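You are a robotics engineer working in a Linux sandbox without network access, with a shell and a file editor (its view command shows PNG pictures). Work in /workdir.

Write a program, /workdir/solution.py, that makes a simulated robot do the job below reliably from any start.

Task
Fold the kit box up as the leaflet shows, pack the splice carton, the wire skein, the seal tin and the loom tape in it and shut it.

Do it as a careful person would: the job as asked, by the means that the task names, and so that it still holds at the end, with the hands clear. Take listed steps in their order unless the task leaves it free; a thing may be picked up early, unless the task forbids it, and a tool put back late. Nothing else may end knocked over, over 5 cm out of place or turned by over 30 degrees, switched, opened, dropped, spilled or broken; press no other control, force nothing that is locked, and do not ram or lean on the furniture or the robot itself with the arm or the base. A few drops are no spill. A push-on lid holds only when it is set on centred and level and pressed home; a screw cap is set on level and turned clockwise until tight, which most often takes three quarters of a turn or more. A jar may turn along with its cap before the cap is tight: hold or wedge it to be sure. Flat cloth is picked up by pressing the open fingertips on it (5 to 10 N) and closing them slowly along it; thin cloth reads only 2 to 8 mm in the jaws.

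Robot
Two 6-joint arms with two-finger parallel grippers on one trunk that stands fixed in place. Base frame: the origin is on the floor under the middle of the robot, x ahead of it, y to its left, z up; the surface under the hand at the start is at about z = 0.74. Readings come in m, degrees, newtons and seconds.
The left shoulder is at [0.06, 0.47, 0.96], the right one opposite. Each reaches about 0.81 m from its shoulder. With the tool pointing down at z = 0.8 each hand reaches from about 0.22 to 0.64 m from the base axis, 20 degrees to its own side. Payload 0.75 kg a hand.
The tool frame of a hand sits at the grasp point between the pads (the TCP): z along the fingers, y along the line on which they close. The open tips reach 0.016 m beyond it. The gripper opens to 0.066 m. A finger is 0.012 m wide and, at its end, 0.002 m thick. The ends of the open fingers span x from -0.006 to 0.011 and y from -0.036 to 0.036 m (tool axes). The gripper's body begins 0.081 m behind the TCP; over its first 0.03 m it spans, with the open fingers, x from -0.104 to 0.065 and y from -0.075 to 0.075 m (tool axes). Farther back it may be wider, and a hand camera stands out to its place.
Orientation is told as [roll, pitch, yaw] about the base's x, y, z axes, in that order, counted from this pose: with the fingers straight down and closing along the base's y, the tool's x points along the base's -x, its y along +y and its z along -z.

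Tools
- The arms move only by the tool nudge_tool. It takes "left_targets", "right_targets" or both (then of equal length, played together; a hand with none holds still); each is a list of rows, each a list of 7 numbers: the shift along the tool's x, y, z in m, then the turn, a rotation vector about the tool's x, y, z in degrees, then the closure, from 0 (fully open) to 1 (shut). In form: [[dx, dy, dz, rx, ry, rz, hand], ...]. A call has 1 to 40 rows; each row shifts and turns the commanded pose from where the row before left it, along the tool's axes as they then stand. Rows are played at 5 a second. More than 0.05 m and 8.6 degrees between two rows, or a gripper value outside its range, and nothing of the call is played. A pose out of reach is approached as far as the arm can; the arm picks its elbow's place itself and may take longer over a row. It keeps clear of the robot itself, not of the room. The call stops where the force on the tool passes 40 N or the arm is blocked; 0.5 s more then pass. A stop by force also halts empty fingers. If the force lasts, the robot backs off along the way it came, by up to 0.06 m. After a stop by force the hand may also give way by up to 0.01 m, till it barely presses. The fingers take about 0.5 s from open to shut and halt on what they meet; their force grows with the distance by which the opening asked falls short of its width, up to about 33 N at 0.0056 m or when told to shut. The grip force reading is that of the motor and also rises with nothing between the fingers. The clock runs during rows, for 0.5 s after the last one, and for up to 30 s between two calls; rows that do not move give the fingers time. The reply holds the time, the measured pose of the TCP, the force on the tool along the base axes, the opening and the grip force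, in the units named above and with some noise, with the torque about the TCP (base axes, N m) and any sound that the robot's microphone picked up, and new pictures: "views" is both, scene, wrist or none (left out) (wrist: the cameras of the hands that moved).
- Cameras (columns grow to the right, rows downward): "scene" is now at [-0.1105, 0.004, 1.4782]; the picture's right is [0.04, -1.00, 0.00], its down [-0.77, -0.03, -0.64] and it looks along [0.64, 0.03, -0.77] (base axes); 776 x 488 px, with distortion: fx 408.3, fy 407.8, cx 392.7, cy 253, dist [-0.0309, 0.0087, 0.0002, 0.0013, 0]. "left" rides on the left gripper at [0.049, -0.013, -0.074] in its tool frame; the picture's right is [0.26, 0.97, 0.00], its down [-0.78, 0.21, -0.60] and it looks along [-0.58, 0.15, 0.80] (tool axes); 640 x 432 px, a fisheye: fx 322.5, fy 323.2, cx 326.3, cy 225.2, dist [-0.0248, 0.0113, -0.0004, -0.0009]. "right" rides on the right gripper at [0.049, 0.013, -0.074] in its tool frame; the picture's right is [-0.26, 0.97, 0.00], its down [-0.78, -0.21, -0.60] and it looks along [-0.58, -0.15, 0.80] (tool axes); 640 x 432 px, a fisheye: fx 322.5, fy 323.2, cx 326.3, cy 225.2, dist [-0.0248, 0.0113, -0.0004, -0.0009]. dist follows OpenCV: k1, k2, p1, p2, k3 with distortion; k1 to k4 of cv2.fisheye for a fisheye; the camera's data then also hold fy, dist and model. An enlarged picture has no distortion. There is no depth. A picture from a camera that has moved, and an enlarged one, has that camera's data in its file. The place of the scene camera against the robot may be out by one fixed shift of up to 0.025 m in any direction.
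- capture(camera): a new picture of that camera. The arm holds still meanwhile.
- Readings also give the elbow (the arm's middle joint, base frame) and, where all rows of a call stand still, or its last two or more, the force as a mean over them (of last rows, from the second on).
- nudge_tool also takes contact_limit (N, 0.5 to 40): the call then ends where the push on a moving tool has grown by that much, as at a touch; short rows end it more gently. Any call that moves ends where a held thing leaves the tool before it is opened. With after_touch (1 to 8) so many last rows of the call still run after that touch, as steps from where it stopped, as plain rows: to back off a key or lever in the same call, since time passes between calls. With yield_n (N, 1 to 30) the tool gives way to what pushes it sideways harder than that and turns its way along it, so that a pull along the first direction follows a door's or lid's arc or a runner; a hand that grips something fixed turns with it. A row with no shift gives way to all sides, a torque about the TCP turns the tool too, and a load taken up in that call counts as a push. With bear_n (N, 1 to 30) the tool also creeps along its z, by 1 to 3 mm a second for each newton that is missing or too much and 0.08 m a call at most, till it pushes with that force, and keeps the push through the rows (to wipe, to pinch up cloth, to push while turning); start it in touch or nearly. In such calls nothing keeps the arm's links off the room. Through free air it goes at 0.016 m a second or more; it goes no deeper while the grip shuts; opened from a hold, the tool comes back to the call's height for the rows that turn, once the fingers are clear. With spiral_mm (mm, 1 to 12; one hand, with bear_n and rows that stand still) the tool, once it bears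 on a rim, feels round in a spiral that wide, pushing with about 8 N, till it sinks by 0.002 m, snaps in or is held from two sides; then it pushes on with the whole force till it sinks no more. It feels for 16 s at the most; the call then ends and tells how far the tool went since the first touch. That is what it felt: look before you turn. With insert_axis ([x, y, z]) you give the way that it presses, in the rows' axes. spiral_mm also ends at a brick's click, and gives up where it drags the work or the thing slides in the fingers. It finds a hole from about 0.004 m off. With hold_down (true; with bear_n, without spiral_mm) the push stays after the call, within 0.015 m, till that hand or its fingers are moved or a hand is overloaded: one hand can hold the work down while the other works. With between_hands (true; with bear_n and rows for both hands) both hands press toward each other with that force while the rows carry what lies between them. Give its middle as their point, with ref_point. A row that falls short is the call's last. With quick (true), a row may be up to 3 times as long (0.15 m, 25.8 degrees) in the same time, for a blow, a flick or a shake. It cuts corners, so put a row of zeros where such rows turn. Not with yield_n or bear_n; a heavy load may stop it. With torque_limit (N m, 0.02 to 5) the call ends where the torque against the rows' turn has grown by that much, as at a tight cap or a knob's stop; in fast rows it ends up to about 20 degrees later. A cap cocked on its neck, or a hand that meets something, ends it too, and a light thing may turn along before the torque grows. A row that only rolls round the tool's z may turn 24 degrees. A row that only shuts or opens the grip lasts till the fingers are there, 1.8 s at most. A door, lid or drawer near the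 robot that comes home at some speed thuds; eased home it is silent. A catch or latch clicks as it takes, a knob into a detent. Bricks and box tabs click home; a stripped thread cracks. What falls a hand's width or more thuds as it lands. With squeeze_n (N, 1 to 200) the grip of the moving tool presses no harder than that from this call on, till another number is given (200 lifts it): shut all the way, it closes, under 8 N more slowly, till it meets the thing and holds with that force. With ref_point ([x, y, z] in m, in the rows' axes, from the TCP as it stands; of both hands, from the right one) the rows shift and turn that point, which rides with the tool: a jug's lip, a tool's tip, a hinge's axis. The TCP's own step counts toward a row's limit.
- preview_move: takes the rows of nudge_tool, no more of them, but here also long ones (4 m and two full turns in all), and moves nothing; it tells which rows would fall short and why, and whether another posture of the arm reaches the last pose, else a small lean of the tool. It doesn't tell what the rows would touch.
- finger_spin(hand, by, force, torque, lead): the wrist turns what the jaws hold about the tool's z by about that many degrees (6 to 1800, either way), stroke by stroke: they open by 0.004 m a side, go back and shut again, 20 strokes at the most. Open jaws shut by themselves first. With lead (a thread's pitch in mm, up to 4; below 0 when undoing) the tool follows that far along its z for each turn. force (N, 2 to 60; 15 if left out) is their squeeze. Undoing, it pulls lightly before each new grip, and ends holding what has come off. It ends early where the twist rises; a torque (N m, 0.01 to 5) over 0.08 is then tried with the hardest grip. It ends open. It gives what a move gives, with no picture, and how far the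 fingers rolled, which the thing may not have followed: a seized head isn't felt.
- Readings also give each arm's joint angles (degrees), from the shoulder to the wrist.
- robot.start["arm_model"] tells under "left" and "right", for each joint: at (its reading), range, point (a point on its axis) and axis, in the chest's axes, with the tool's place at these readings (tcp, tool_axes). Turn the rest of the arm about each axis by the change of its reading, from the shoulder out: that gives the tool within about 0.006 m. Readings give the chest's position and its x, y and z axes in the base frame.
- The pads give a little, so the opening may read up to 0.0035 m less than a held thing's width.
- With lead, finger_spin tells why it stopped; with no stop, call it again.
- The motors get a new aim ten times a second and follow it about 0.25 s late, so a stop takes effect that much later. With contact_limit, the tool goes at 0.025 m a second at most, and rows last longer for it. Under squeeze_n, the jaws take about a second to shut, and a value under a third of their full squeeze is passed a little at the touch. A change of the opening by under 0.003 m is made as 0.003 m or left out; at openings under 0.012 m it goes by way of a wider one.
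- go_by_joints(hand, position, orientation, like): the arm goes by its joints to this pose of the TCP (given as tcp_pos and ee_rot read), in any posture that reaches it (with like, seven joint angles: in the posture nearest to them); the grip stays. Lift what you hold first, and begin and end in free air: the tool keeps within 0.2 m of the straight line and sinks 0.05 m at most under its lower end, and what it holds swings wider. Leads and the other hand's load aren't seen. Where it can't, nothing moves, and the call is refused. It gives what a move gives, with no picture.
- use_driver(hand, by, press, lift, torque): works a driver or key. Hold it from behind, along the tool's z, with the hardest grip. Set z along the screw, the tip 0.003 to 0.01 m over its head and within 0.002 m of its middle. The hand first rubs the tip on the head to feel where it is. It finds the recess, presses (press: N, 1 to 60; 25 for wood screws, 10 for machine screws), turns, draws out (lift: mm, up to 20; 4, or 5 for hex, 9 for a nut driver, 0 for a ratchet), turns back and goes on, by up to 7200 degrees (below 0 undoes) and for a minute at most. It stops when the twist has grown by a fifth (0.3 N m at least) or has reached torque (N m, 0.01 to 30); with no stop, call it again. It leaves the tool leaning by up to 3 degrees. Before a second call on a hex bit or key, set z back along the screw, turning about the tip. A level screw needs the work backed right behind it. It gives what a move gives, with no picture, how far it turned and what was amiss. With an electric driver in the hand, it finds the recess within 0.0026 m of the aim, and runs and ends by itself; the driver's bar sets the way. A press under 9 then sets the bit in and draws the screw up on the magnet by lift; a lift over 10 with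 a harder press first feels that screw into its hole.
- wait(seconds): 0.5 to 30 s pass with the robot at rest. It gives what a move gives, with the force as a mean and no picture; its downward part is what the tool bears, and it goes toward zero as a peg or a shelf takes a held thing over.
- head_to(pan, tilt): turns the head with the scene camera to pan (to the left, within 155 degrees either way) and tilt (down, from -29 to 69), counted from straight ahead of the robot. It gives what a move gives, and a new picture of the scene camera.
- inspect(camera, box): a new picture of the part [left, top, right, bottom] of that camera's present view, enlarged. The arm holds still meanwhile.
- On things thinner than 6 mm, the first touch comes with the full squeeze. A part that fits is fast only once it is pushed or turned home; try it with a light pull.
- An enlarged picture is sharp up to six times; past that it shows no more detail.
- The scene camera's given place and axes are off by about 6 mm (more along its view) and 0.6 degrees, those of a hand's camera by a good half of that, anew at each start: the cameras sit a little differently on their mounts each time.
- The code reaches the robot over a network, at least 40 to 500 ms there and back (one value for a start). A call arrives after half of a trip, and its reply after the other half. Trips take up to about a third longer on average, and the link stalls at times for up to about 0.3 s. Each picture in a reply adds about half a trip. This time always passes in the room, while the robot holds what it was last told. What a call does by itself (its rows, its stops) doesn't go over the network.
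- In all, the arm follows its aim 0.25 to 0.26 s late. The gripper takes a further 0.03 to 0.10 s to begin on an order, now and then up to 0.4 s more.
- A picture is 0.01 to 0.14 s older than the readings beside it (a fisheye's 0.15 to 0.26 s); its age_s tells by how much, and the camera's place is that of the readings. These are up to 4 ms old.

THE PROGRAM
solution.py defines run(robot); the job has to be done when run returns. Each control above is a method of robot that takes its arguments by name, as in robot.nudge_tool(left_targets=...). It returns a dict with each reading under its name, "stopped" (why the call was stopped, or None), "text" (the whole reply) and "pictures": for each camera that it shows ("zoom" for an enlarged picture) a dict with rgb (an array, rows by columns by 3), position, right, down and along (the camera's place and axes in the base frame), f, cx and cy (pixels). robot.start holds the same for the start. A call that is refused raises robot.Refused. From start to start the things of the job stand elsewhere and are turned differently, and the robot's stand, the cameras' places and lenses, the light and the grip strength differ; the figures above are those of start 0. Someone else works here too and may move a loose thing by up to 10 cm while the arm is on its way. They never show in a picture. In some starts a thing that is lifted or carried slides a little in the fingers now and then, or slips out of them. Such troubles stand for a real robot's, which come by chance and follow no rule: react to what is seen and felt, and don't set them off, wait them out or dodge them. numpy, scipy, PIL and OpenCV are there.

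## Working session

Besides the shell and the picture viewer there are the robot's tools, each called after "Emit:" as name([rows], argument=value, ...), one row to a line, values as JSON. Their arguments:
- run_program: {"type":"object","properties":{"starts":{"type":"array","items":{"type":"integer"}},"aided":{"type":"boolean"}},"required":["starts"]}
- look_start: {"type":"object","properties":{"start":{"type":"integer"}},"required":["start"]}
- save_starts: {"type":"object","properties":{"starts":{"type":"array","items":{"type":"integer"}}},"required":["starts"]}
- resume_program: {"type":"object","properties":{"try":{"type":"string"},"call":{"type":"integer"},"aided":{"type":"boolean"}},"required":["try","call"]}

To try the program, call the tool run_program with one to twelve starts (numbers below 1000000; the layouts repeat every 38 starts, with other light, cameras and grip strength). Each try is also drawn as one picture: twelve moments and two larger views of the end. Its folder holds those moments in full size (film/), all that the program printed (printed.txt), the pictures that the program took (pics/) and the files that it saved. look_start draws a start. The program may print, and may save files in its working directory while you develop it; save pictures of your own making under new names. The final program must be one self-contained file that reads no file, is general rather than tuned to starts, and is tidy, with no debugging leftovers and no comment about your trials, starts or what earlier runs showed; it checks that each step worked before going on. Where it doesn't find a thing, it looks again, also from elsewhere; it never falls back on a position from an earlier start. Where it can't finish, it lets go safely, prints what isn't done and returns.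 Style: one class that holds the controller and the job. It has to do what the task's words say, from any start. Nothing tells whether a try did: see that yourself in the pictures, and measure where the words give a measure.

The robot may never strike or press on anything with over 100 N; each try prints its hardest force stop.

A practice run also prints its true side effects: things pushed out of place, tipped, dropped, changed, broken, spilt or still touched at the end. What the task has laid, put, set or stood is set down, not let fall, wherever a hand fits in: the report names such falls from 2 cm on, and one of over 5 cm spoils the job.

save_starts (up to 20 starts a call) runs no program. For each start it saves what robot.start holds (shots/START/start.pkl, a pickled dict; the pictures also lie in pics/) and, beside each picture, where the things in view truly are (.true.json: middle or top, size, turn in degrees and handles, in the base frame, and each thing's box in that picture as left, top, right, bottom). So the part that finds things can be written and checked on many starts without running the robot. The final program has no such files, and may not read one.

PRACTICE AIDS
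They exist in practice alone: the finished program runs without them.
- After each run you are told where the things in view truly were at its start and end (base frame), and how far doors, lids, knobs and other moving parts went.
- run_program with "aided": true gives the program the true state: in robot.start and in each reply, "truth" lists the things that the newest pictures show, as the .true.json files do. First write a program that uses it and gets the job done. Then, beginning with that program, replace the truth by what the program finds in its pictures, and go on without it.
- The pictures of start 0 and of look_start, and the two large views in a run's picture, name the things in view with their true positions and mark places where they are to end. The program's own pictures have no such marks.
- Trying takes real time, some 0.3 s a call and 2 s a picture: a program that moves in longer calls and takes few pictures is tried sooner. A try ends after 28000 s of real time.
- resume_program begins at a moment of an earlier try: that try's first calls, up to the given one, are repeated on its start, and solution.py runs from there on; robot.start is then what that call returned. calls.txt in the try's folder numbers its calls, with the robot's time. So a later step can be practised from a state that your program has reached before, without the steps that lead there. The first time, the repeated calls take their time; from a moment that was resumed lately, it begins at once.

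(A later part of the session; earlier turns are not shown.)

View /workdir/dev/m.png

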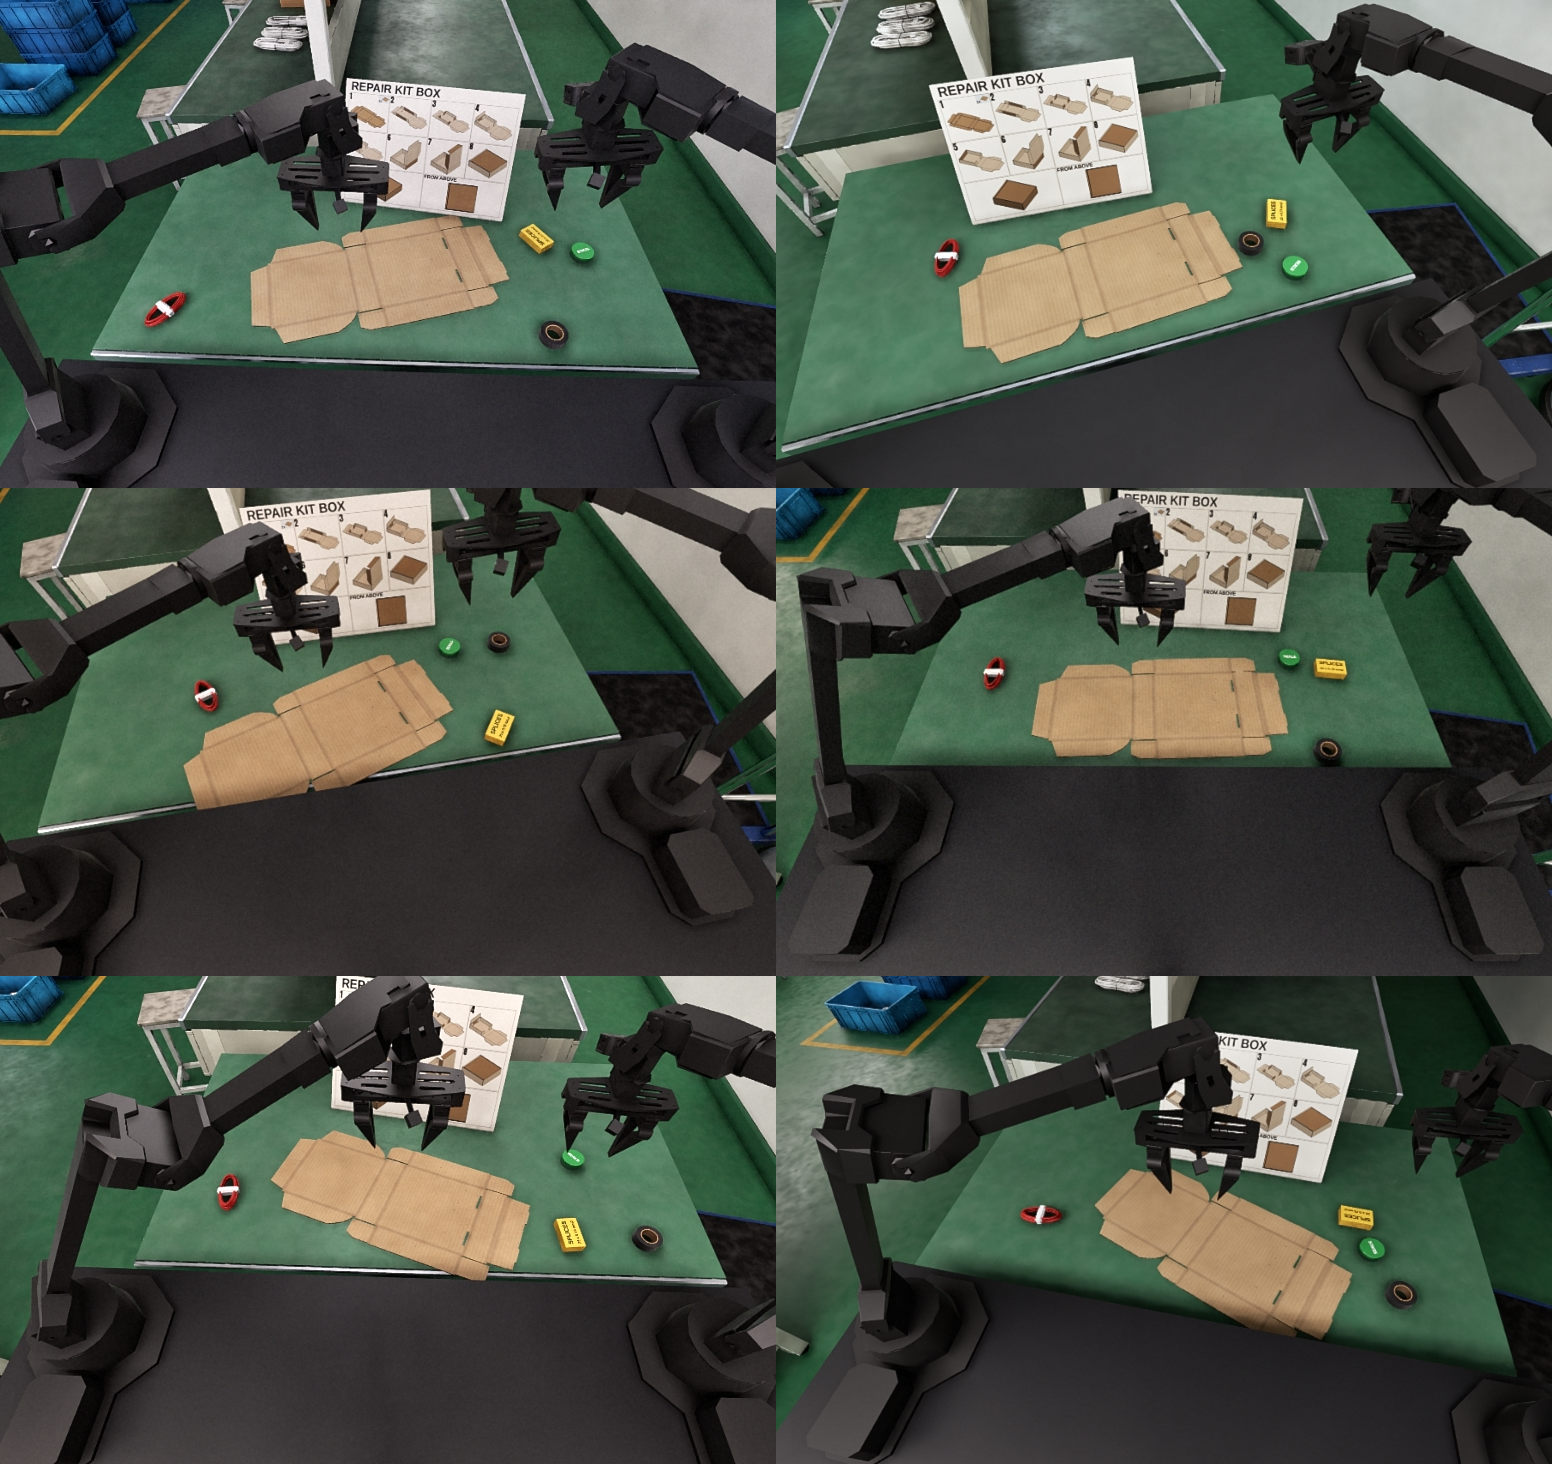

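```bash
cd /workdir; cat > dev/layouts.py <<'E'
import json,glob,pickle
names=set()
for s in range(38):
    th={}
    for c in ['scene','left','right']:
        for t in json.load(open(f'shots/{s}/pics/000_{c}.true.json'))['things']: th[t['name']]=t
    names|=set(th)
    d=pickle.load(open(f'shots/{s}/start.pkl','rb'))
    b=th['kit box']
    print(s,'box',b['centre'],b['size'],b['yaw'],'in',th.get('kit box inside',{}).get('size'),'|',*[(n[:4],th[n]['centre'][:2],th[n]['yaw']) if n in th else (n,None) for n in ['splice carton','wire skein','seal tin','loom tape']])
    print('     ',[th[n]['size'] for n in ['splice carton','wire skein','seal tin','loom tape'] if n in th], d['chest position'],d['chest axes'][0], d['left_tcp_pos'],d['right_tcp_pos'],d['head pan, tilt'],d['pictures']['scene']['position'])
print(names)
E
python3 dev/layouts.py
cat > solution.py <<'E'
import numpy as np, json
def run(robot):
    print(json.dumps(robot.start.get('truth')))
    r=robot.inspect(camera='scene',box=[145,50,385,230])
    print(r['text']); print({k:v for k,v in r['pictures']['zoom'].items() if k!='rgb'}, r['pictures']['zoom']['rgb'].shape)
    robot.inspect(camera='scene',box=[150,70,270,150])
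    robot.inspect(camera='scene',box=[255,65,375,145])
    robot.inspect(camera='scene',box=[165,115,285,195])
    robot.inspect(camera='scene',box=[265,105,385,185])
    robot.inspect(camera='scene',box=[170,190,480,380])
    robot.inspect(camera='scene',box=[350,195,480,315])
    r=robot.inspect(camera='scene',box=[175,235,335,370])
    print(json.dumps(r.get('truth')))
E
```

```text
0 box [0.473, -0.009, 0.741] [0.183, 0.193, 0.003] 15.0 in [0.156, 0.156] | ('spli', [0.561, -0.303], 34.0) ('wire', [0.337, 0.521], -33.0) ('seal', [0.519, -0.402], 112.0) ('loom', [0.301, -0.288], 76.0)
      [[0.07, 0.042, 0.02], [0.1, 0.046, 0.018], [0.051, 0.051, 0.019], [0.054, 0.054, 0.019]] [-0.0001, 0.0, 0.96] [1.0, -0.0004, 0.0] [0.3321, 0.1185, 1.0326] [0.3434, -0.2372, 1.0743] [2.3, 50.2] [-0.1105  0.004   1.4782]
1 box [0.429, -0.119, 0.741] [0.183, 0.193, 0.003] 4.0 in [0.156, 0.156] | ('spli', [0.469, -0.45], -25.0) ('wire', [0.561, 0.275], 165.0) ('seal', [0.318, -0.421], 121.0) ('loom', [0.406, -0.36], -151.0)
      [[0.07, 0.042, 0.02], [0.1, 0.046, 0.018], [0.051, 0.051, 0.019], [0.054, 0.054, 0.019]] [-0.0001, 0.0001, 0.9599] [1.0, -0.0004, 0.0] [0.4022, 0.5836, 0.9334] [0.359, -0.413, 1.0294] [-16.7, 51.9] [-0.1168 -0.0271  1.4752]
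2 box [0.381, -0.006, 0.741] [0.183, 0.193, 0.003] 19.0 in [0.156, 0.156] | ('spli', [0.296, -0.304], -36.0) ('wire', [0.503, 0.327], 22.0) ('seal', [0.541, -0.256], -36.0) ('loom', [0.539, -0.38], 110.0)
      [[0.07, 0.042, 0.02], [0.1, 0.046, 0.018], [0.051, 0.051, 0.019], [0.054, 0.054, 0.019]] [-0.0, -0.0001, 0.96] [1.0, -0.0004, 0.0] [0.345, 0.0698, 0.9857] [0.3441, -0.2359, 1.0746] [-10.0, 58.9] [-0.1244 -0.0145  1.4645]
3 box [0.385, -0.066, 0.741] [0.183, 0.193, 0.003] 2.0 in [0.156, 0.156] | ('spli', [0.488, -0.397], -96.0) ('wire', [0.47, 0.417], 0.0) ('seal', [0.518, -0.3], -93.0) ('loom', [0.258, -0.342], 41.0)
      [[0.07, 0.042, 0.02], [0.1, 0.046, 0.018], [0.051, 0.051, 0.019], [0.054, 0.054, 0.019]] [0.0001, 0.0003, 0.9599] [1.0, -0.0004, 0.0] [0.3479, 0.0538, 0.9887] [0.4478, -0.4006, 1.0177] [-0.1, 59.9] [-1.248e-01 -1.000e-04  1.463e+00]
4 box [0.394, -0.069, 0.741] [0.183, 0.193, 0.003] -20.0 in [0.156, 0.156] | ('spli', [0.328, -0.353], 6.0) ('wire', [0.417, 0.386], -172.0) ('seal', [0.539, -0.403], -141.0) ('loom', [0.325, -0.517], -136.0)
      [[0.07, 0.042, 0.02], [0.1, 0.046, 0.018], [0.051, 0.051, 0.019], [0.054, 0.054, 0.019]] [0.0001, 0.0, 0.9599] [1.0, -0.0004, 0.0] [0.2877, 0.0098, 1.0561] [0.3423, -0.3003, 1.002] [1.4, 58.1] [-0.1219  0.0021  1.4656]
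5 box [0.375, -0.06, 0.741] [0.183, 0.193, 0.003] -22.0 in [0.156, 0.156] | ('spli', [0.527, -0.289], 88.0) ('wire', [0.395, 0.416], 96.0) ('seal', [0.443, -0.316], 19.0) ('loom', [0.344, -0.366], -7.0)
      [[0.07, 0.042, 0.02], [0.1, 0.046, 0.018], [0.051, 0.051, 0.019], [0.054, 0.054, 0.019]] [0.0, 0.0, 0.9598] [1.0, 0.0, 0.0] [0.2823, 0.0571, 1.0542] [0.4816, -0.3502, 0.9714] [11.5, 54.7] [-0.1186  0.018   1.4708]
6 box [0.506, 0.009, 0.741] [0.183, 0.193, 0.003] -12.0 in [0.156, 0.156] | ('spli', [0.518, -0.403], -83.0) ('wire', [0.414, 0.434], 155.0) ('seal', [0.506, -0.29], 58.0) ('loom', [0.426, -0.368], -85.0)
      [[0.07, 0.042, 0.02], [0.1, 0.046, 0.018], [0.051, 0.051, 0.019], [0.054, 0.054, 0.019]] [-0.0001, 0.0001, 0.9601] [1.0, -0.0004, 0.0] [0.3481, 0.0494, 0.984] [0.3598, -0.2111, 0.9741] [-0.4, 52.2] [-1.1320e-01 -6.0000e-04  1.4748e+00]
7 box [0.482, 0.149, 0.741] [0.183, 0.193, 0.003] 167.0 in [0.156, 0.156] | ('spli', [0.591, -0.21], -167.0) ('wire', [0.396, 0.413], 136.0) ('seal', [0.525, -0.34], 68.0) ('loom', [0.363, -0.283], 13.0)
      [[0.07, 0.042, 0.02], [0.1, 0.046, 0.018], [0.051, 0.051, 0.019], [0.054, 0.054, 0.019]] [0.0, 0.0, 0.96] [1.0, -0.0004, 0.0] [0.3744, 0.1833, 0.9937] [0.3292, -0.1264, 1.0424] [6.3, 62.2] [-0.129   0.0086  1.4597]
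8 box [0.501, -0.039, 0.741] [0.183, 0.193, 0.003] 1.0 in [0.156, 0.156] | ('spli', [0.649, -0.238], 176.0) ('wire', [0.598, 0.382], -158.0) ('seal', [0.538, -0.469], 56.0) ('loom', [0.491, -0.349], -8.0)
      [[0.07, 0.042, 0.02], [0.1, 0.046, 0.018], [0.051, 0.051, 0.019], [0.054, 0.054, 0.019]] [-0.0001, 0.0001, 0.96] [1.0, -0.0004, 0.0] [0.2826, 0.0557, 1.0565] [0.4101, -0.2879, 0.9765] [-6.5, 42.5] [-0.1017 -0.012   1.4917]
9 box [0.431, -0.092, 0.741] [0.183, 0.193, 0.003] 8.0 in [0.156, 0.156] | ('spli', [0.367, -0.497], 106.0) ('wire', [0.35, 0.422], -156.0) ('seal', [0.482, -0.387], -64.0) ('loom', [0.611, -0.316], -108.0)
      [[0.07, 0.042, 0.02], [0.1, 0.046, 0.018], [0.051, 0.051, 0.019], [0.054, 0.054, 0.019]] [-0.0001, 0.0, 0.96] [1.0, -0.0004, 0.0] [0.3514, -0.008, 0.9683] [0.3324, -0.2533, 1.0558] [7.2, 65.1] [-0.1339  0.0093  1.456 ]
10 box [0.45, -0.135, 0.741] [0.183, 0.193, 0.003] 6.0 in [0.156, 0.156] | ('spli', [0.379, -0.423], -53.0) ('wire', [0.41, 0.373], 103.0) ('seal', [0.689, -0.351], 159.0) ('loom', [0.585, -0.479], 178.0)
      [[0.07, 0.042, 0.02], [0.1, 0.046, 0.018], [0.051, 0.051, 0.019], [0.054, 0.054, 0.019]] [0.0, -0.0, 0.96] [1.0, -0.0004, 0.0] [0.3523, -0.0112, 0.9729] [0.3562, -0.2949, 0.9773] [-5.9, 53.2] [-0.1151 -0.0094  1.4733]
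11 box [0.353, 0.059, 0.741] [0.183, 0.193, 0.003] 141.0 in [0.156, 0.156] | ('spli', [0.281, -0.325], 16.0) ('wire', [0.299, 0.376], -99.0) ('seal', [0.47, -0.368], -162.0) ('loom', [0.535, -0.233], -14.0)
      [[0.07, 0.042, 0.02], [0.1, 0.046, 0.018], [0.051, 0.051, 0.019], [0.054, 0.054, 0.019]] [-0.0, 0.0002, 0.96] [1.0, -0.0004, 0.0] [0.3419, 0.0854, 0.9945] [0.3468, -0.2325, 1.0596] [1.5, 53.9] [-0.1156  0.0024  1.4721]
12 box [0.449, -0.145, 0.741] [0.183, 0.193, 0.003] -1.0 in [0.156, 0.156] | ('spli', [0.441, -0.494], 76.0) ('wire', [0.336, 0.314], 142.0) ('seal', [0.62, -0.458], -86.0) ('loom', [0.607, -0.384], 173.0)
      [[0.07, 0.042, 0.02], [0.1, 0.046, 0.018], [0.051, 0.051, 0.019], [0.054, 0.054, 0.019]] [0.0001, -0.0, 0.9601] [1.0, -0.0004, 0.0] [0.3516, 0.0229, 1.0144] [0.3541, -0.4429, 1.0372] [-14.0, 54.7] [-0.1196 -0.0218  1.4707]
13 box [0.446, -0.078, 0.741] [0.183, 0.193, 0.003] 13.0 in [0.156, 0.156] | ('spli', [0.419, -0.409], 33.0) ('wire', [0.428, 0.367], 6.0) ('seal', [0.64, -0.405], -133.0) ('loom', [0.335, -0.308], 78.0)
      [[0.07, 0.042, 0.02], [0.1, 0.046, 0.018], [0.051, 0.051, 0.019], [0.054, 0.054, 0.019]] [0.0, -0.0001, 0.9601] [1.0, -0.0004, 0.0] [0.2861, 0.0334, 1.0518] [0.4128, -0.4343, 1.0135] [2.6, 46.9] [-0.1063  0.0045  1.4838]
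14 box [0.396, -0.092, 0.741] [0.183, 0.193, 0.003] 3.0 in [0.156, 0.156] | ('spli', [0.578, -0.267], -91.0) ('wire', [0.459, 0.384], -114.0) ('seal', [0.543, -0.368], 0.0) ('loom', [0.457, -0.435], -117.0)
      [[0.07, 0.042, 0.02], [0.1, 0.046, 0.018], [0.051, 0.051, 0.019], [0.054, 0.054, 0.019]] [0.0001, -0.0, 0.96] [1.0, -0.0004, 0.0] [0.2852, 0.0443, 1.0714] [0.3889, -0.2666, 1.0031] [7.9, 55.6] [-0.1189  0.0122  1.4694]
15 box [0.415, -0.196, 0.741] [0.183, 0.193, 0.003] 13.0 in [0.156, 0.156] | ('spli', [0.522, -0.483], 79.0) ('wire', [0.361, 0.303], -113.0) ('seal', [0.627, -0.235], 55.0) ('loom', [0.382, -0.609], 151.0)
      [[0.07, 0.042, 0.02], [0.1, 0.046, 0.018], [0.051, 0.051, 0.019], [0.054, 0.054, 0.019]] [0.0001, 0.0001, 0.96] [1.0, 0.0, 0.0] [0.3519, 0.0022, 0.9849] [0.3209, -0.3538, 1.0486] [-16.9, 47.2] [-0.1108 -0.0291  1.4833]
16 box [0.405, -0.056, 0.741] [0.183, 0.193, 0.003] -1.0 in [0.156, 0.156] | ('spli', [0.364, -0.31], 3.0) ('wire', [0.541, 0.412], 14.0) ('seal', [0.589, -0.257], -57.0) ('loom', [0.361, -0.399], -119.0)
      [[0.07, 0.042, 0.02], [0.1, 0.046, 0.018], [0.051, 0.051, 0.019], [0.054, 0.054, 0.019]] [0.0001, 0.0001, 0.9601] [1.0, -0.0004, 0.0] [0.3416, 0.0879, 1.0356] [0.3344, -0.2508, 1.0411] [2.6, 63.5] [-0.1308  0.0036  1.458 ]
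17 box [0.467, -0.06, 0.741] [0.183, 0.193, 0.003] 7.0 in [0.156, 0.156] | ('spli', [0.677, -0.188], 143.0) ('wire', [0.576, 0.318], 138.0) ('seal', [0.495, -0.375], -110.0) ('loom', [0.362, -0.32], 147.0)
      [[0.07, 0.042, 0.02], [0.1, 0.046, 0.018], [0.051, 0.051, 0.019], [0.054, 0.054, 0.019]] [0.0001, 0.0002, 0.9601] [1.0, 0.0, 0.0] [0.2871, 0.0285, 1.0563] [0.3605, -0.2107, 1.0302] [-9.9, 56.9] [-0.1213 -0.0149  1.4674]
18 box [0.45, 0.001, 0.741] [0.183, 0.193, 0.003] -9.0 in [0.156, 0.156] | ('spli', [0.602, -0.212], -168.0) ('wire', [0.412, 0.445], 119.0) ('seal', [0.484, -0.319], -88.0) ('loom', [0.348, -0.433], 166.0)
      [[0.07, 0.042, 0.02], [0.1, 0.046, 0.018], [0.051, 0.051, 0.019], [0.054, 0.054, 0.019]] [0.0, 0.0002, 0.9601] [1.0, -0.0004, 0.0] [0.3353, 0.1096, 1.0107] [0.3712, -0.1903, 0.9815] [4.6, 62.0] [-0.1283  0.0063  1.4601]
19 box [0.436, -0.065, 0.741] [0.183, 0.193, 0.003] -8.0 in [0.156, 0.156] | ('spli', [0.52, -0.428], -48.0) ('wire', [0.413, 0.423], -49.0) ('seal', [0.351, -0.317], -19.0) ('loom', [0.515, -0.311], -121.0)
      [[0.07, 0.042, 0.02], [0.1, 0.046, 0.018], [0.051, 0.051, 0.019], [0.054, 0.054, 0.019]] [0.0002, -0.0001, 0.9601] [1.0, -0.0004, 0.0] [0.3478, 0.0571, 1.0288] [0.4128, -0.2881, 1.0379] [4.4, 61.3] [-0.1272  0.0062  1.461 ]
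20 box [0.363, 0.013, 0.741] [0.183, 0.193, 0.003] 20.0 in [0.156, 0.156] | ('spli', [0.351, -0.427], -143.0) ('wire', [0.363, 0.453], 68.0) ('seal', [0.287, -0.22], -70.0) ('loom', [0.522, -0.259], 163.0)
      [[0.07, 0.042, 0.02], [0.1, 0.046, 0.018], [0.051, 0.051, 0.019], [0.054, 0.054, 0.019]] [0.0001, 0.0001, 0.9598] [1.0, -0.0004, 0.0] [0.3437, 0.0801, 1.0276] [0.3636, -0.2042, 1.0314] [-5.4, 55.0] [-0.1176 -0.0084  1.4703]
21 box [0.327, -0.159, 0.741] [0.183, 0.193, 0.003] -28.0 in [0.156, 0.156] | ('spli', [0.49, -0.349], -126.0) ('wire', [0.537, 0.314], -116.0) ('seal', [0.526, -0.443], 67.0) ('loom', [0.344, -0.418], 128.0)
      [[0.07, 0.042, 0.02], [0.1, 0.046, 0.018], [0.051, 0.051, 0.019], [0.054, 0.054, 0.019]] [0.0, -0.0, 0.96] [1.0, -0.0004, 0.0] [0.352, 0.0003, 0.9884] [0.3996, -0.4444, 1.0351] [6.8, 63.0] [-0.1304  0.0092  1.4587]
22 box [0.358, -0.132, 0.741] [0.183, 0.193, 0.003] -11.0 in [0.156, 0.156] | ('spli', [0.291, -0.41], 90.0) ('wire', [0.645, 0.488], -53.0) ('seal', [0.454, -0.367], -165.0) ('loom', [0.553, -0.247], 70.0)
      [[0.07, 0.042, 0.02], [0.1, 0.046, 0.018], [0.051, 0.051, 0.019], [0.054, 0.054, 0.019]] [-0.0001, 0.0001, 0.9599] [1.0, -0.0004, 0.0] [0.3454, 0.0711, 0.9797] [0.3425, -0.2391, 1.0497] [-10.4, 52.8] [-0.1156 -0.0167  1.4738]
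23 box [0.432, -0.057, 0.741] [0.183, 0.193, 0.003] -1.0 in [0.156, 0.156] | ('spli', [0.453, -0.357], 33.0) ('wire', [0.481, 0.477], 26.0) ('seal', [0.55, -0.429], 114.0) ('loom', [0.636, -0.446], 163.0)
      [[0.07, 0.042, 0.02], [0.1, 0.046, 0.018], [0.051, 0.051, 0.019], [0.054, 0.054, 0.019]] [0.0001, 0.0002, 0.9598] [1.0, 0.0, 0.0] [0.3517, 0.0197, 1.0074] [0.3614, -0.3502, 1.0148] [-6.4, 58.0] [-0.1223 -0.0095  1.4657]
24 box [0.42, -0.056, 0.741] [0.183, 0.193, 0.003] 7.0 in [0.156, 0.156] | ('spli', [0.322, -0.395], -127.0) ('wire', [0.564, 0.475], 109.0) ('seal', [0.502, -0.425], -45.0) ('loom', [0.57, -0.3], -174.0)
      [[0.07, 0.042, 0.02], [0.1, 0.046, 0.018], [0.051, 0.051, 0.019], [0.054, 0.054, 0.019]] [-0.0001, 0.0, 0.9599] [1.0, -0.0004, 0.0] [0.2866, 0.0294, 1.0752] [0.3853, -0.2864, 1.0302] [-7.2, 51.0] [-0.1123 -0.0119  1.4768]
25 box [0.434, -0.176, 0.741] [0.183, 0.193, 0.003] -7.0 in [0.156, 0.156] | ('spli', [0.633, -0.271], 50.0) ('wire', [0.552, 0.339], -23.0) ('seal', [0.588, -0.536], -134.0) ('loom', [0.555, -0.418], 173.0)
      [[0.07, 0.042, 0.02], [0.1, 0.046, 0.018], [0.051, 0.051, 0.019], [0.054, 0.054, 0.019]] [0.0001, -0.0001, 0.96] [1.0, 0.0, 0.0] [0.3507, 0.0307, 1.0161] [0.4043, -0.3815, 1.0199] [0.5, 47.8] [-1.0730e-01  9.0000e-04  1.4823e+00]
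26 box [0.365, -0.099, 0.741] [0.183, 0.193, 0.003] 3.0 in [0.156, 0.156] | ('spli', [0.522, -0.452], 77.0) ('wire', [0.402, 0.375], -18.0) ('seal', [0.585, -0.361], 167.0) ('loom', [0.312, -0.395], -90.0)
      [[0.07, 0.042, 0.02], [0.1, 0.046, 0.018], [0.051, 0.051, 0.019], [0.054, 0.054, 0.019]] [0.0, -0.0, 0.96] [1.0, 0.0, 0.0] [0.2869, 0.0308, 1.0568] [0.3926, -0.3493, 1.0679] [4.7, 45.0] [-0.1041  0.0084  1.4872]
27 box [0.384, -0.004, 0.741] [0.183, 0.193, 0.003] -2.0 in [0.156, 0.156] | ('spli', [0.584, -0.222], 170.0) ('wire', [0.515, 0.446], 113.0) ('seal', [0.391, -0.444], 113.0) ('loom', [0.479, -0.248], -154.0)
      [[0.07, 0.042, 0.02], [0.1, 0.046, 0.018], [0.051, 0.051, 0.019], [0.054, 0.054, 0.019]] [-0.0001, 0.0001, 0.96] [1.0, 0.0, 0.0] [0.3938, 0.1363, 0.9654] [0.4501, -0.2554, 0.9663] [-0.7, 61.6] [-1.2760e-01 -9.0000e-04  1.4605e+00]
28 box [0.442, -0.145, 0.741] [0.183, 0.193, 0.003] 1.0 in [0.156, 0.156] | ('spli', [0.615, -0.229], -100.0) ('wire', [0.453, 0.33], -85.0) ('seal', [0.414, -0.513], 64.0) ('loom', [0.559, -0.406], 152.0)
      [[0.07, 0.042, 0.02], [0.1, 0.046, 0.018], [0.051, 0.051, 0.019], [0.054, 0.054, 0.019]] [0.0001, 0.0001, 0.9599] [1.0, 0.0, 0.0] [0.2867, 0.0259, 1.0565] [0.3353, -0.3839, 0.9931] [-5.6, 38.8] [-0.0976 -0.0106  1.4988]
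29 box [0.383, -0.171, 0.741] [0.183, 0.193, 0.003] 33.0 in [0.156, 0.156] | ('spli', [0.416, -0.509], -22.0) ('wire', [0.438, 0.319], 127.0) ('seal', [0.32, -0.429], 58.0) ('loom', [0.526, -0.46], -24.0)
      [[0.07, 0.042, 0.02], [0.1, 0.046, 0.018], [0.051, 0.051, 0.019], [0.054, 0.054, 0.019]] [-0.0001, 0.0001, 0.96] [1.0, 0.0, 0.0] [0.2841, -0.0365, 0.9428] [0.2964, -0.389, 1.0561] [-9.9, 53.9] [-0.1169 -0.0157  1.4721]
30 box [0.327, -0.114, 0.741] [0.183, 0.193, 0.003] -6.0 in [0.156, 0.156] | ('spli', [0.374, -0.444], 18.0) ('wire', [0.288, 0.317], 159.0) ('seal', [0.55, -0.256], 22.0) ('loom', [0.509, -0.523], 70.0)
      [[0.07, 0.042, 0.02], [0.1, 0.046, 0.018], [0.051, 0.051, 0.019], [0.054, 0.054, 0.019]] [0.0002, -0.0001, 0.96] [1.0, 0.0, 0.0] [0.2867, -0.0165, 0.9757] [0.3483, -0.3934, 0.9842] [-16.9, 50.7] [-0.1152 -0.0279  1.4774]
31 box [0.451, -0.024, 0.741] [0.183, 0.193, 0.003] -8.0 in [0.156, 0.156] | ('spli', [0.64, -0.116], -78.0) ('wire', [0.503, 0.432], -124.0) ('seal', [0.451, -0.295], 120.0) ('loom', [0.573, -0.319], 100.0)
      [[0.07, 0.042, 0.02], [0.1, 0.046, 0.018], [0.051, 0.051, 0.019], [0.054, 0.054, 0.019]] [-0.0001, 0.0001, 0.96] [1.0, 0.0, 0.0] [0.2681, 0.108, 1.0737] [0.3449, -0.2356, 1.0199] [20.3, 64.4] [-0.1369  0.0259  1.4567]
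32 box [0.39, -0.127, 0.741] [0.183, 0.193, 0.003] -1.0 in [0.156, 0.156] | ('spli', [0.564, -0.489], -103.0) ('wire', [0.47, 0.317], -15.0) ('seal', [0.58, -0.332], -10.0) ('loom', [0.456, -0.4], 140.0)
      [[0.07, 0.042, 0.02], [0.1, 0.046, 0.018], [0.051, 0.051, 0.019], [0.054, 0.054, 0.019]] [0.0001, -0.0, 0.9599] [1.0, 0.0, 0.0] [0.2871, -0.0056, 0.9879] [0.4194, -0.3987, 0.9884] [6.0, 62.3] [-0.1291  0.0081  1.4595]
33 box [0.426, -0.055, 0.741] [0.183, 0.193, 0.003] 24.0 in [0.156, 0.156] | ('spli', [0.562, -0.382], 60.0) ('wire', [0.486, 0.369], 66.0) ('seal', [0.677, -0.26], 42.0) ('loom', [0.375, -0.308], -57.0)
      [[0.07, 0.042, 0.02], [0.1, 0.046, 0.018], [0.051, 0.051, 0.019], [0.054, 0.054, 0.019]] [0.0, 0.0, 0.96] [1.0, -0.0004, 0.0] [0.2789, 0.0715, 1.0517] [0.354, -0.3099, 1.013] [-5.3, 43.7] [-0.1028 -0.0096  1.4895]
34 box [0.371, -0.182, 0.741] [0.183, 0.193, 0.003] -15.0 in [0.156, 0.156] | ('spli', [0.413, -0.577], -175.0) ('wire', [0.405, 0.285], -22.0) ('seal', [0.613, -0.371], 125.0) ('loom', [0.41, -0.466], -89.0)
      [[0.07, 0.042, 0.02], [0.1, 0.046, 0.018], [0.051, 0.051, 0.019], [0.054, 0.054, 0.019]] [-0.0001, -0.0, 0.9601] [1.0, -0.0004, 0.0] [0.2836, -0.0434, 0.9433] [0.3576, -0.3752, 0.9822] [-14.8, 47.9] [-0.1107 -0.0253  1.4821]
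35 box [0.44, -0.114, 0.741] [0.183, 0.193, 0.003] -4.0 in [0.156, 0.156] | ('spli', [0.512, -0.424], 142.0) ('wire', [0.313, 0.323], -143.0) ('seal', [0.42, -0.502], -36.0) ('loom', [0.352, -0.402], 164.0)
      [[0.07, 0.042, 0.02], [0.1, 0.046, 0.018], [0.051, 0.051, 0.019], [0.054, 0.054, 0.019]] [0.0001, 0.0, 0.9599] [1.0, 0.0, 0.0] [0.3508, 0.018, 0.9666] [0.3216, -0.323, 1.0685] [0.8, 48.2] [-1.0780e-01  1.4000e-03  1.4815e+00]
36 box [0.382, -0.076, 0.741] [0.183, 0.193, 0.003] -6.0 in [0.156, 0.156] | ('spli', [0.529, -0.389], -26.0) ('wire', [0.523, 0.442], 47.0) ('seal', [0.653, -0.502], -150.0) ('loom', [0.381, -0.337], 140.0)
      [[0.07, 0.042, 0.02], [0.1, 0.046, 0.018], [0.051, 0.051, 0.019], [0.054, 0.054, 0.019]] [-0.0002, -0.0002, 0.96] [1.0, -0.0004, 0.0] [0.3471, 0.0586, 0.9911] [0.3415, -0.2406, 1.0572] [-0.2, 42.6] [-1.0110e-01 -3.0000e-04  1.4916e+00]
37 box [0.395, 0.013, 0.741] [0.183, 0.193, 0.003] 18.0 in [0.156, 0.156] | ('spli', [0.518, -0.354], -178.0) ('wire', [0.38, 0.451], 125.0) ('seal', [0.453, -0.256], -32.0) ('loom', [0.3, -0.228], 21.0)
      [[0.07, 0.042, 0.02], [0.1, 0.046, 0.018], [0.051, 0.051, 0.019], [0.054, 0.054, 0.019]] [0.0, -0.0001, 0.96] [1.0, -0.0004, 0.0] [0.3305, 0.1237, 1.0094] [0.3747, -0.1824, 1.0118] [6.9, 60.0] [-0.1255  0.01    1.4628]
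{'kit box right lid wing', 'kit box inner wall', 'kit box left back ear', 'kit box front wall', 'kit box back wall', 'kit box right side', 'kit box lid flap', 'kit box lid', 'kit box right back ear', 'kit box inside', 'kit box', 'splice carton', 'kit box left front ear', 'kit box right front ear', 'loom tape', 'kit box wall top', 'seal tin', 'kit box left lid wing', 'wire skein', 'kit box left side'}
```

Emit:
run_program(starts=[1], aided=true)

```text
start 1: the program ran to its end; ended at 2 s after 8 calls; force stops 0; side effects: none; picture: runs/003_start1/film.png
truly, at the start (base frame, m): kit box middle [0.429, -0.119, 0.741], turned 4.0 degrees; splice carton middle [0.469, -0.45, 0.75], turned -25.0 degrees; kit box inside top [0.429, -0.118, 0.743], turned 4.0 degrees; wire skein middle [0.561, 0.275, 0.749], turned 165.0 degrees; seal tin middle [0.318, -0.421, 0.749], turned 121.0 degrees; loom tape middle [0.406, -0.36, 0.749], turned -151.0 degrees; kit box inner wall middle [0.441, -0.294, 0.741], turned to 0.0 degrees (shut 90.0, open 0.0); kit box wall top middle [0.439, -0.267, 0.741], turned to -0.0 degrees (shut 90.0, open 0.0); kit box left front ear middle [0.322, -0.249, 0.741], turned to -0.0 degrees (shut 90.0, open 0.0); kit box front wall middle [0.437, -0.24, 0.741], turned to -0.0 degrees (shut 90.0, open 0.0); kit box right front ear middle [0.553, -0.234, 0.741], turned to -0.0 degrees (shut 90.0, open 0.0); kit box lid flap middle [0.407, 0.227, 0.741], turned to 0.0 degrees (shut 90.0, open 0.0); kit box left side middle [0.314, -0.127, 0.741], turned to 0.0 degrees (shut 90.0, open 0.0)
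truly, at the end (base frame, m): kit box middle [0.429, -0.119, 0.741], turned 4.0 degrees; splice carton middle [0.469, -0.45, 0.75], turned -25.0 degrees; kit box inside top [0.429, -0.118, 0.743], turned 4.0 degrees; wire skein middle [0.561, 0.275, 0.749], turned 165.0 degrees; seal tin middle [0.318, -0.421, 0.749], turned 121.0 degrees; loom tape middle [0.406, -0.36, 0.749], turned -151.0 degrees; kit box inner wall middle [0.441, -0.294, 0.741], turned to 0.0 degrees (shut 90.0, open 0.0); kit box wall top middle [0.439, -0.267, 0.741], turned to -0.0 degrees (shut 90.0, open 0.0); kit box left front ear middle [0.322, -0.249, 0.741], turned to -0.0 degrees (shut 90.0, open 0.0); kit box front wall middle [0.437, -0.24, 0.741], turned to -0.0 degrees (shut 90.0, open 0.0); kit box right front ear middle [0.553, -0.234, 0.741], turned to -0.0 degrees (shut 90.0, open 0.0); kit box lid flap middle [0.407, 0.227, 0.741], turned to 0.0 degrees (shut 90.0, open 0.0); kit box left side middle [0.314, -0.127, 0.741], turned to 0.0 degrees (shut 90.0, open 0.0)
truly, parts that move: kit box inner wall turns from 90 (shut) to 0 (open) degrees: 0 at the start, 0 to 0 on the way, 0 at the end; kit box wall top turns from 90 (shut) to 0 (open) degrees: -0 at the start, -0 to -0 on the way, -0 at the end; kit box left front ear turns from 90 (shut) to 0 (open) degrees: -0 at the start, -0 to -0 on the way, -0 at the end; kit box front wall turns from 90 (shut) to 0 (open) degrees: -0 at the start, -0 to -0 on the way, -0 at the end; kit box right front ear turns from 90 (shut) to 0 (open) degrees: -0 at the start, -0 to -0 on the way, -0 at the end; kit box lid flap turns from 90 (shut) to 0 (open) degrees: 0 at the start, 0 to 0 on the way, 0 at the end; kit box left side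 turns from 90 (shut) to 0 (open) degrees: 0 at the start, 0 to 0 on the way, 0 at the end
f, cx and cy of its own
{'position': array([-0.1168, -0.0271,  1.4752]), 'right': array([-0.2876, -0.9578,  0.    ]), 'down': array([-0.7542,  0.2265, -0.6164]), 'along': array([ 0.5904, -0.1773, -0.7874]), 'f': 1146.9, 'cx': 732.9, 'cy': 548.6, 'age_s': 0.051} (487, 776, 3)
[{"name": "kit box", "centre": [0.429, -0.119, 0.741], "size": [0.183, 0.193, 0.003], "yaw": 4.0, "tilt": 0, "foot_top_z": [0.74, 0.743]}, {"name": "splice carton", "centre": [0.469, -0.45, 0.75], "size": [0.07, 0.042, 0.02], "yaw": -25.0, "tilt": 0, "foot_top_z": [0.74, 0.76]}, {"name": "kit box inside", "top": [0.429, -0.118, 0.743], "size": [0.156, 0.156], "yaw": 4.0}, {"name": "wire skein", "centre": [0.561, 0.275, 0.749], "size": [0.1, 0.046, 0.018], "yaw": 165.0, "tilt": 0, "foot_top_z": [0.74, 0.758]}, {"name": "seal tin", "centre": [0.318, -0.421, 0.749], "size": [0.051, 0.051, 0.019], "yaw": 121.0, "tilt": 0, "foot_top_z": [0.74, 0.759]}, {"name": "loom tape", "centre": [0.406, -0.36, 0.749], "size": [0.054, 0.054, 0.019], "yaw": -151.0, "tilt": 0, "foot_top_z": [0.74, 0.759]}, {"name": "kit box inner wall", "centre": [0.441, -0.294, 0.741], "handles": [[0.442, -0.31, 0.741]], "moves": "turns", "axis": [-1.0, -0.07, 0.0], "pivot": [0.439, -0.271, 0.741], "now": 0.0, "shut_open": [90.0, 0.0]}, {"name": "kit box wall top", "centre": [0.439, -0.267, 0.741], "moves": "turns", "axis": [-1.0, -0.07, 0.0], "pivot": [0.439, -0.264, 0.741], "now": -0.0, "shut_open": [90.0, 0.0]}, {"name": "kit box left front ear", "centre": [0.322, -0.249, 0.741], "handles": [[0.333, -0.271, 0.741]], "moves": "turns", "axis": [-1.0, -0.07, 0.0], "pivot": [0.32, -0.22, 0.741], "now": -0.0, "shut_open": [90.0, 0.0]}, {"name": "kit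 box front wall", "centre": [0.437, -0.24, 0.741], "moves": "turns", "axis": [-1.0, -0.07, 0.0], "pivot": [0.436, -0.216, 0.741], "now": -0.0, "shut_open": [90.0, 0.0]}, {"name": "kit box right front ear", "centre": [0.553, -0.234, 0.741], "handles": [[0.55, -0.257, 0.741]], "moves": "turns", "axis": [-1.0, -0.07, 0.0], "pivot": [0.552, -0.205, 0.741], "now": -0.0, "shut_open": [90.0, 0.0]}, {"name": "kit box lid flap", "centre": [0.407, 0.227, 0.741], "handles": [[0.406, 0.239, 0.741]], "moves": "turns", "axis": [1.0, 0.07, 0.0], "pivot": [0.408, 0.207, 0.741], "now": 0.0, "shut_open": [90.0, 0.0]}, {"name": "kit box left side", "centre": [0.314, -0.127, 0.741], "moves": "turns", "axis": [-0.07, 1.0, 0.0], "pivot": [0.338, -0.125, 0.741], "now": 0.0, "shut_open": [90.0, 0.0]}]
```

```bash
cd /workdir; ls runs runs/003_start1 runs/003_start1/*; cat runs/003_start1/calls.txt; cat > dev/mont.py <<'E'
import sys
from PIL import Image
def mont(files,out,cols=2,w=776):
    ims=[Image.open(f).convert('RGB') for f in files]
    ims=[i.resize((w,int(i.height*w/i.width))) for i in ims]
    h=max(i.height for i in ims); rows=(len(ims)+cols-1)//cols
    W=Image.new('RGB',(w*cols,h*rows))
    for k,i in enumerate(ims): W.paste(i,(w*(k%cols),h*(k//cols)))
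    W.save(out)
if __name__=='__main__':
    mont(sys.argv[3:],'/workdir/dev/m.png',int(sys.argv[1]),int(sys.argv[2]))
E
python3 dev/mont.py 2 776 $(ls runs/003_start1/pics/*zoom*.png | sed -n 2,5p)
```

```text
runs/003_start1/calls.txt
runs/003_start1/film.png
runs/003_start1/printed.txt
runs/003_start1/solution.py

runs:
003_start1

runs/003_start1:
calls.txt
film
film.png
pics
printed.txt
solution.py

runs/003_start1/film:
00_0s.png
01_0s.png
02_0s.png
03_0s.png
04_0s.png
05_0s.png
06_2s.png
07_2s.png
08_2s.png
09_2s.png
10_2s.png
11_2s.png

runs/003_start1/pics:
000_left.json
000_left.png
000_right.json
000_right.png
000_scene.json
000_scene.png
001_zoom.json
001_zoom.png
002_zoom.json
002_zoom.png
003_zoom.json
003_zoom.png
004_zoom.json
004_zoom.png
005_zoom.json
005_zoom.png
006_zoom.json
006_zoom.png
007_zoom.json
007_zoom.png
008_zoom.json
008_zoom.png
1 0.2 s inspect
2 0.4 s inspect
3 0.7 s inspect
4 1.0 s inspect
5 1.3 s inspect
6 1.5 s inspect
7 1.8 s inspect
8 2.0 s inspect
```

View /workdir/dev/m.png

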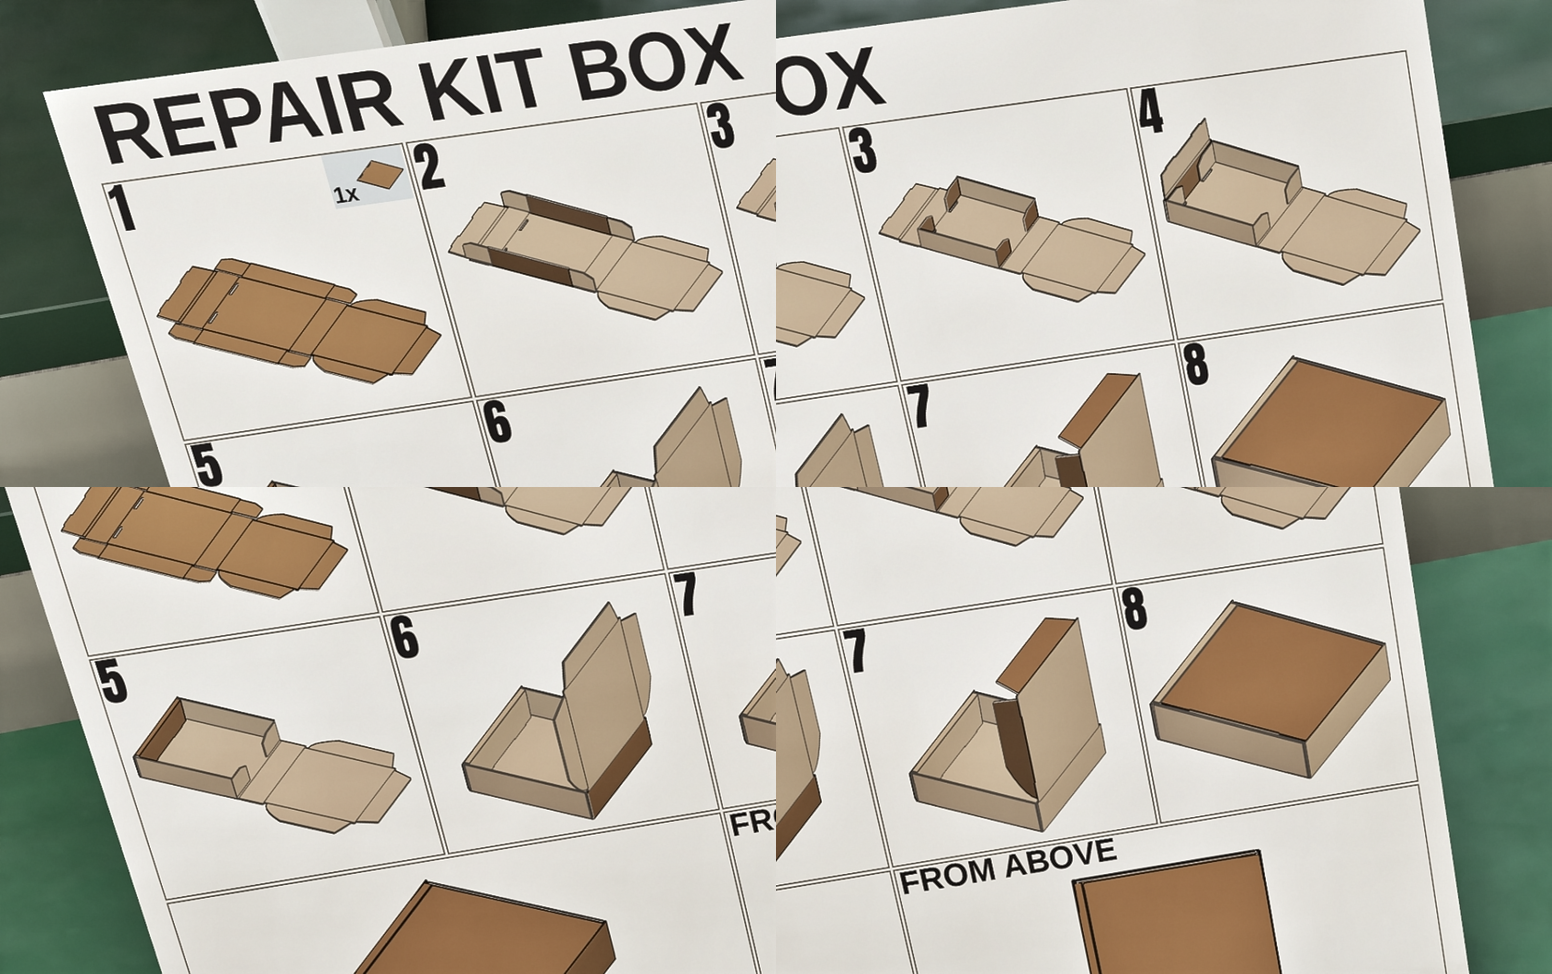

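```bash
cd /workdir; python3 dev/mont.py 2 776 $(ls runs/003_start1/pics/*zoom*.png | sed -n '1p;6,8p'); cp dev/m.png dev/m2.png; python3 dev/mont.py 2 776 shots/{7,11,21,29,30,15}/pics/000_scene.png
```

```text
(no output)
```

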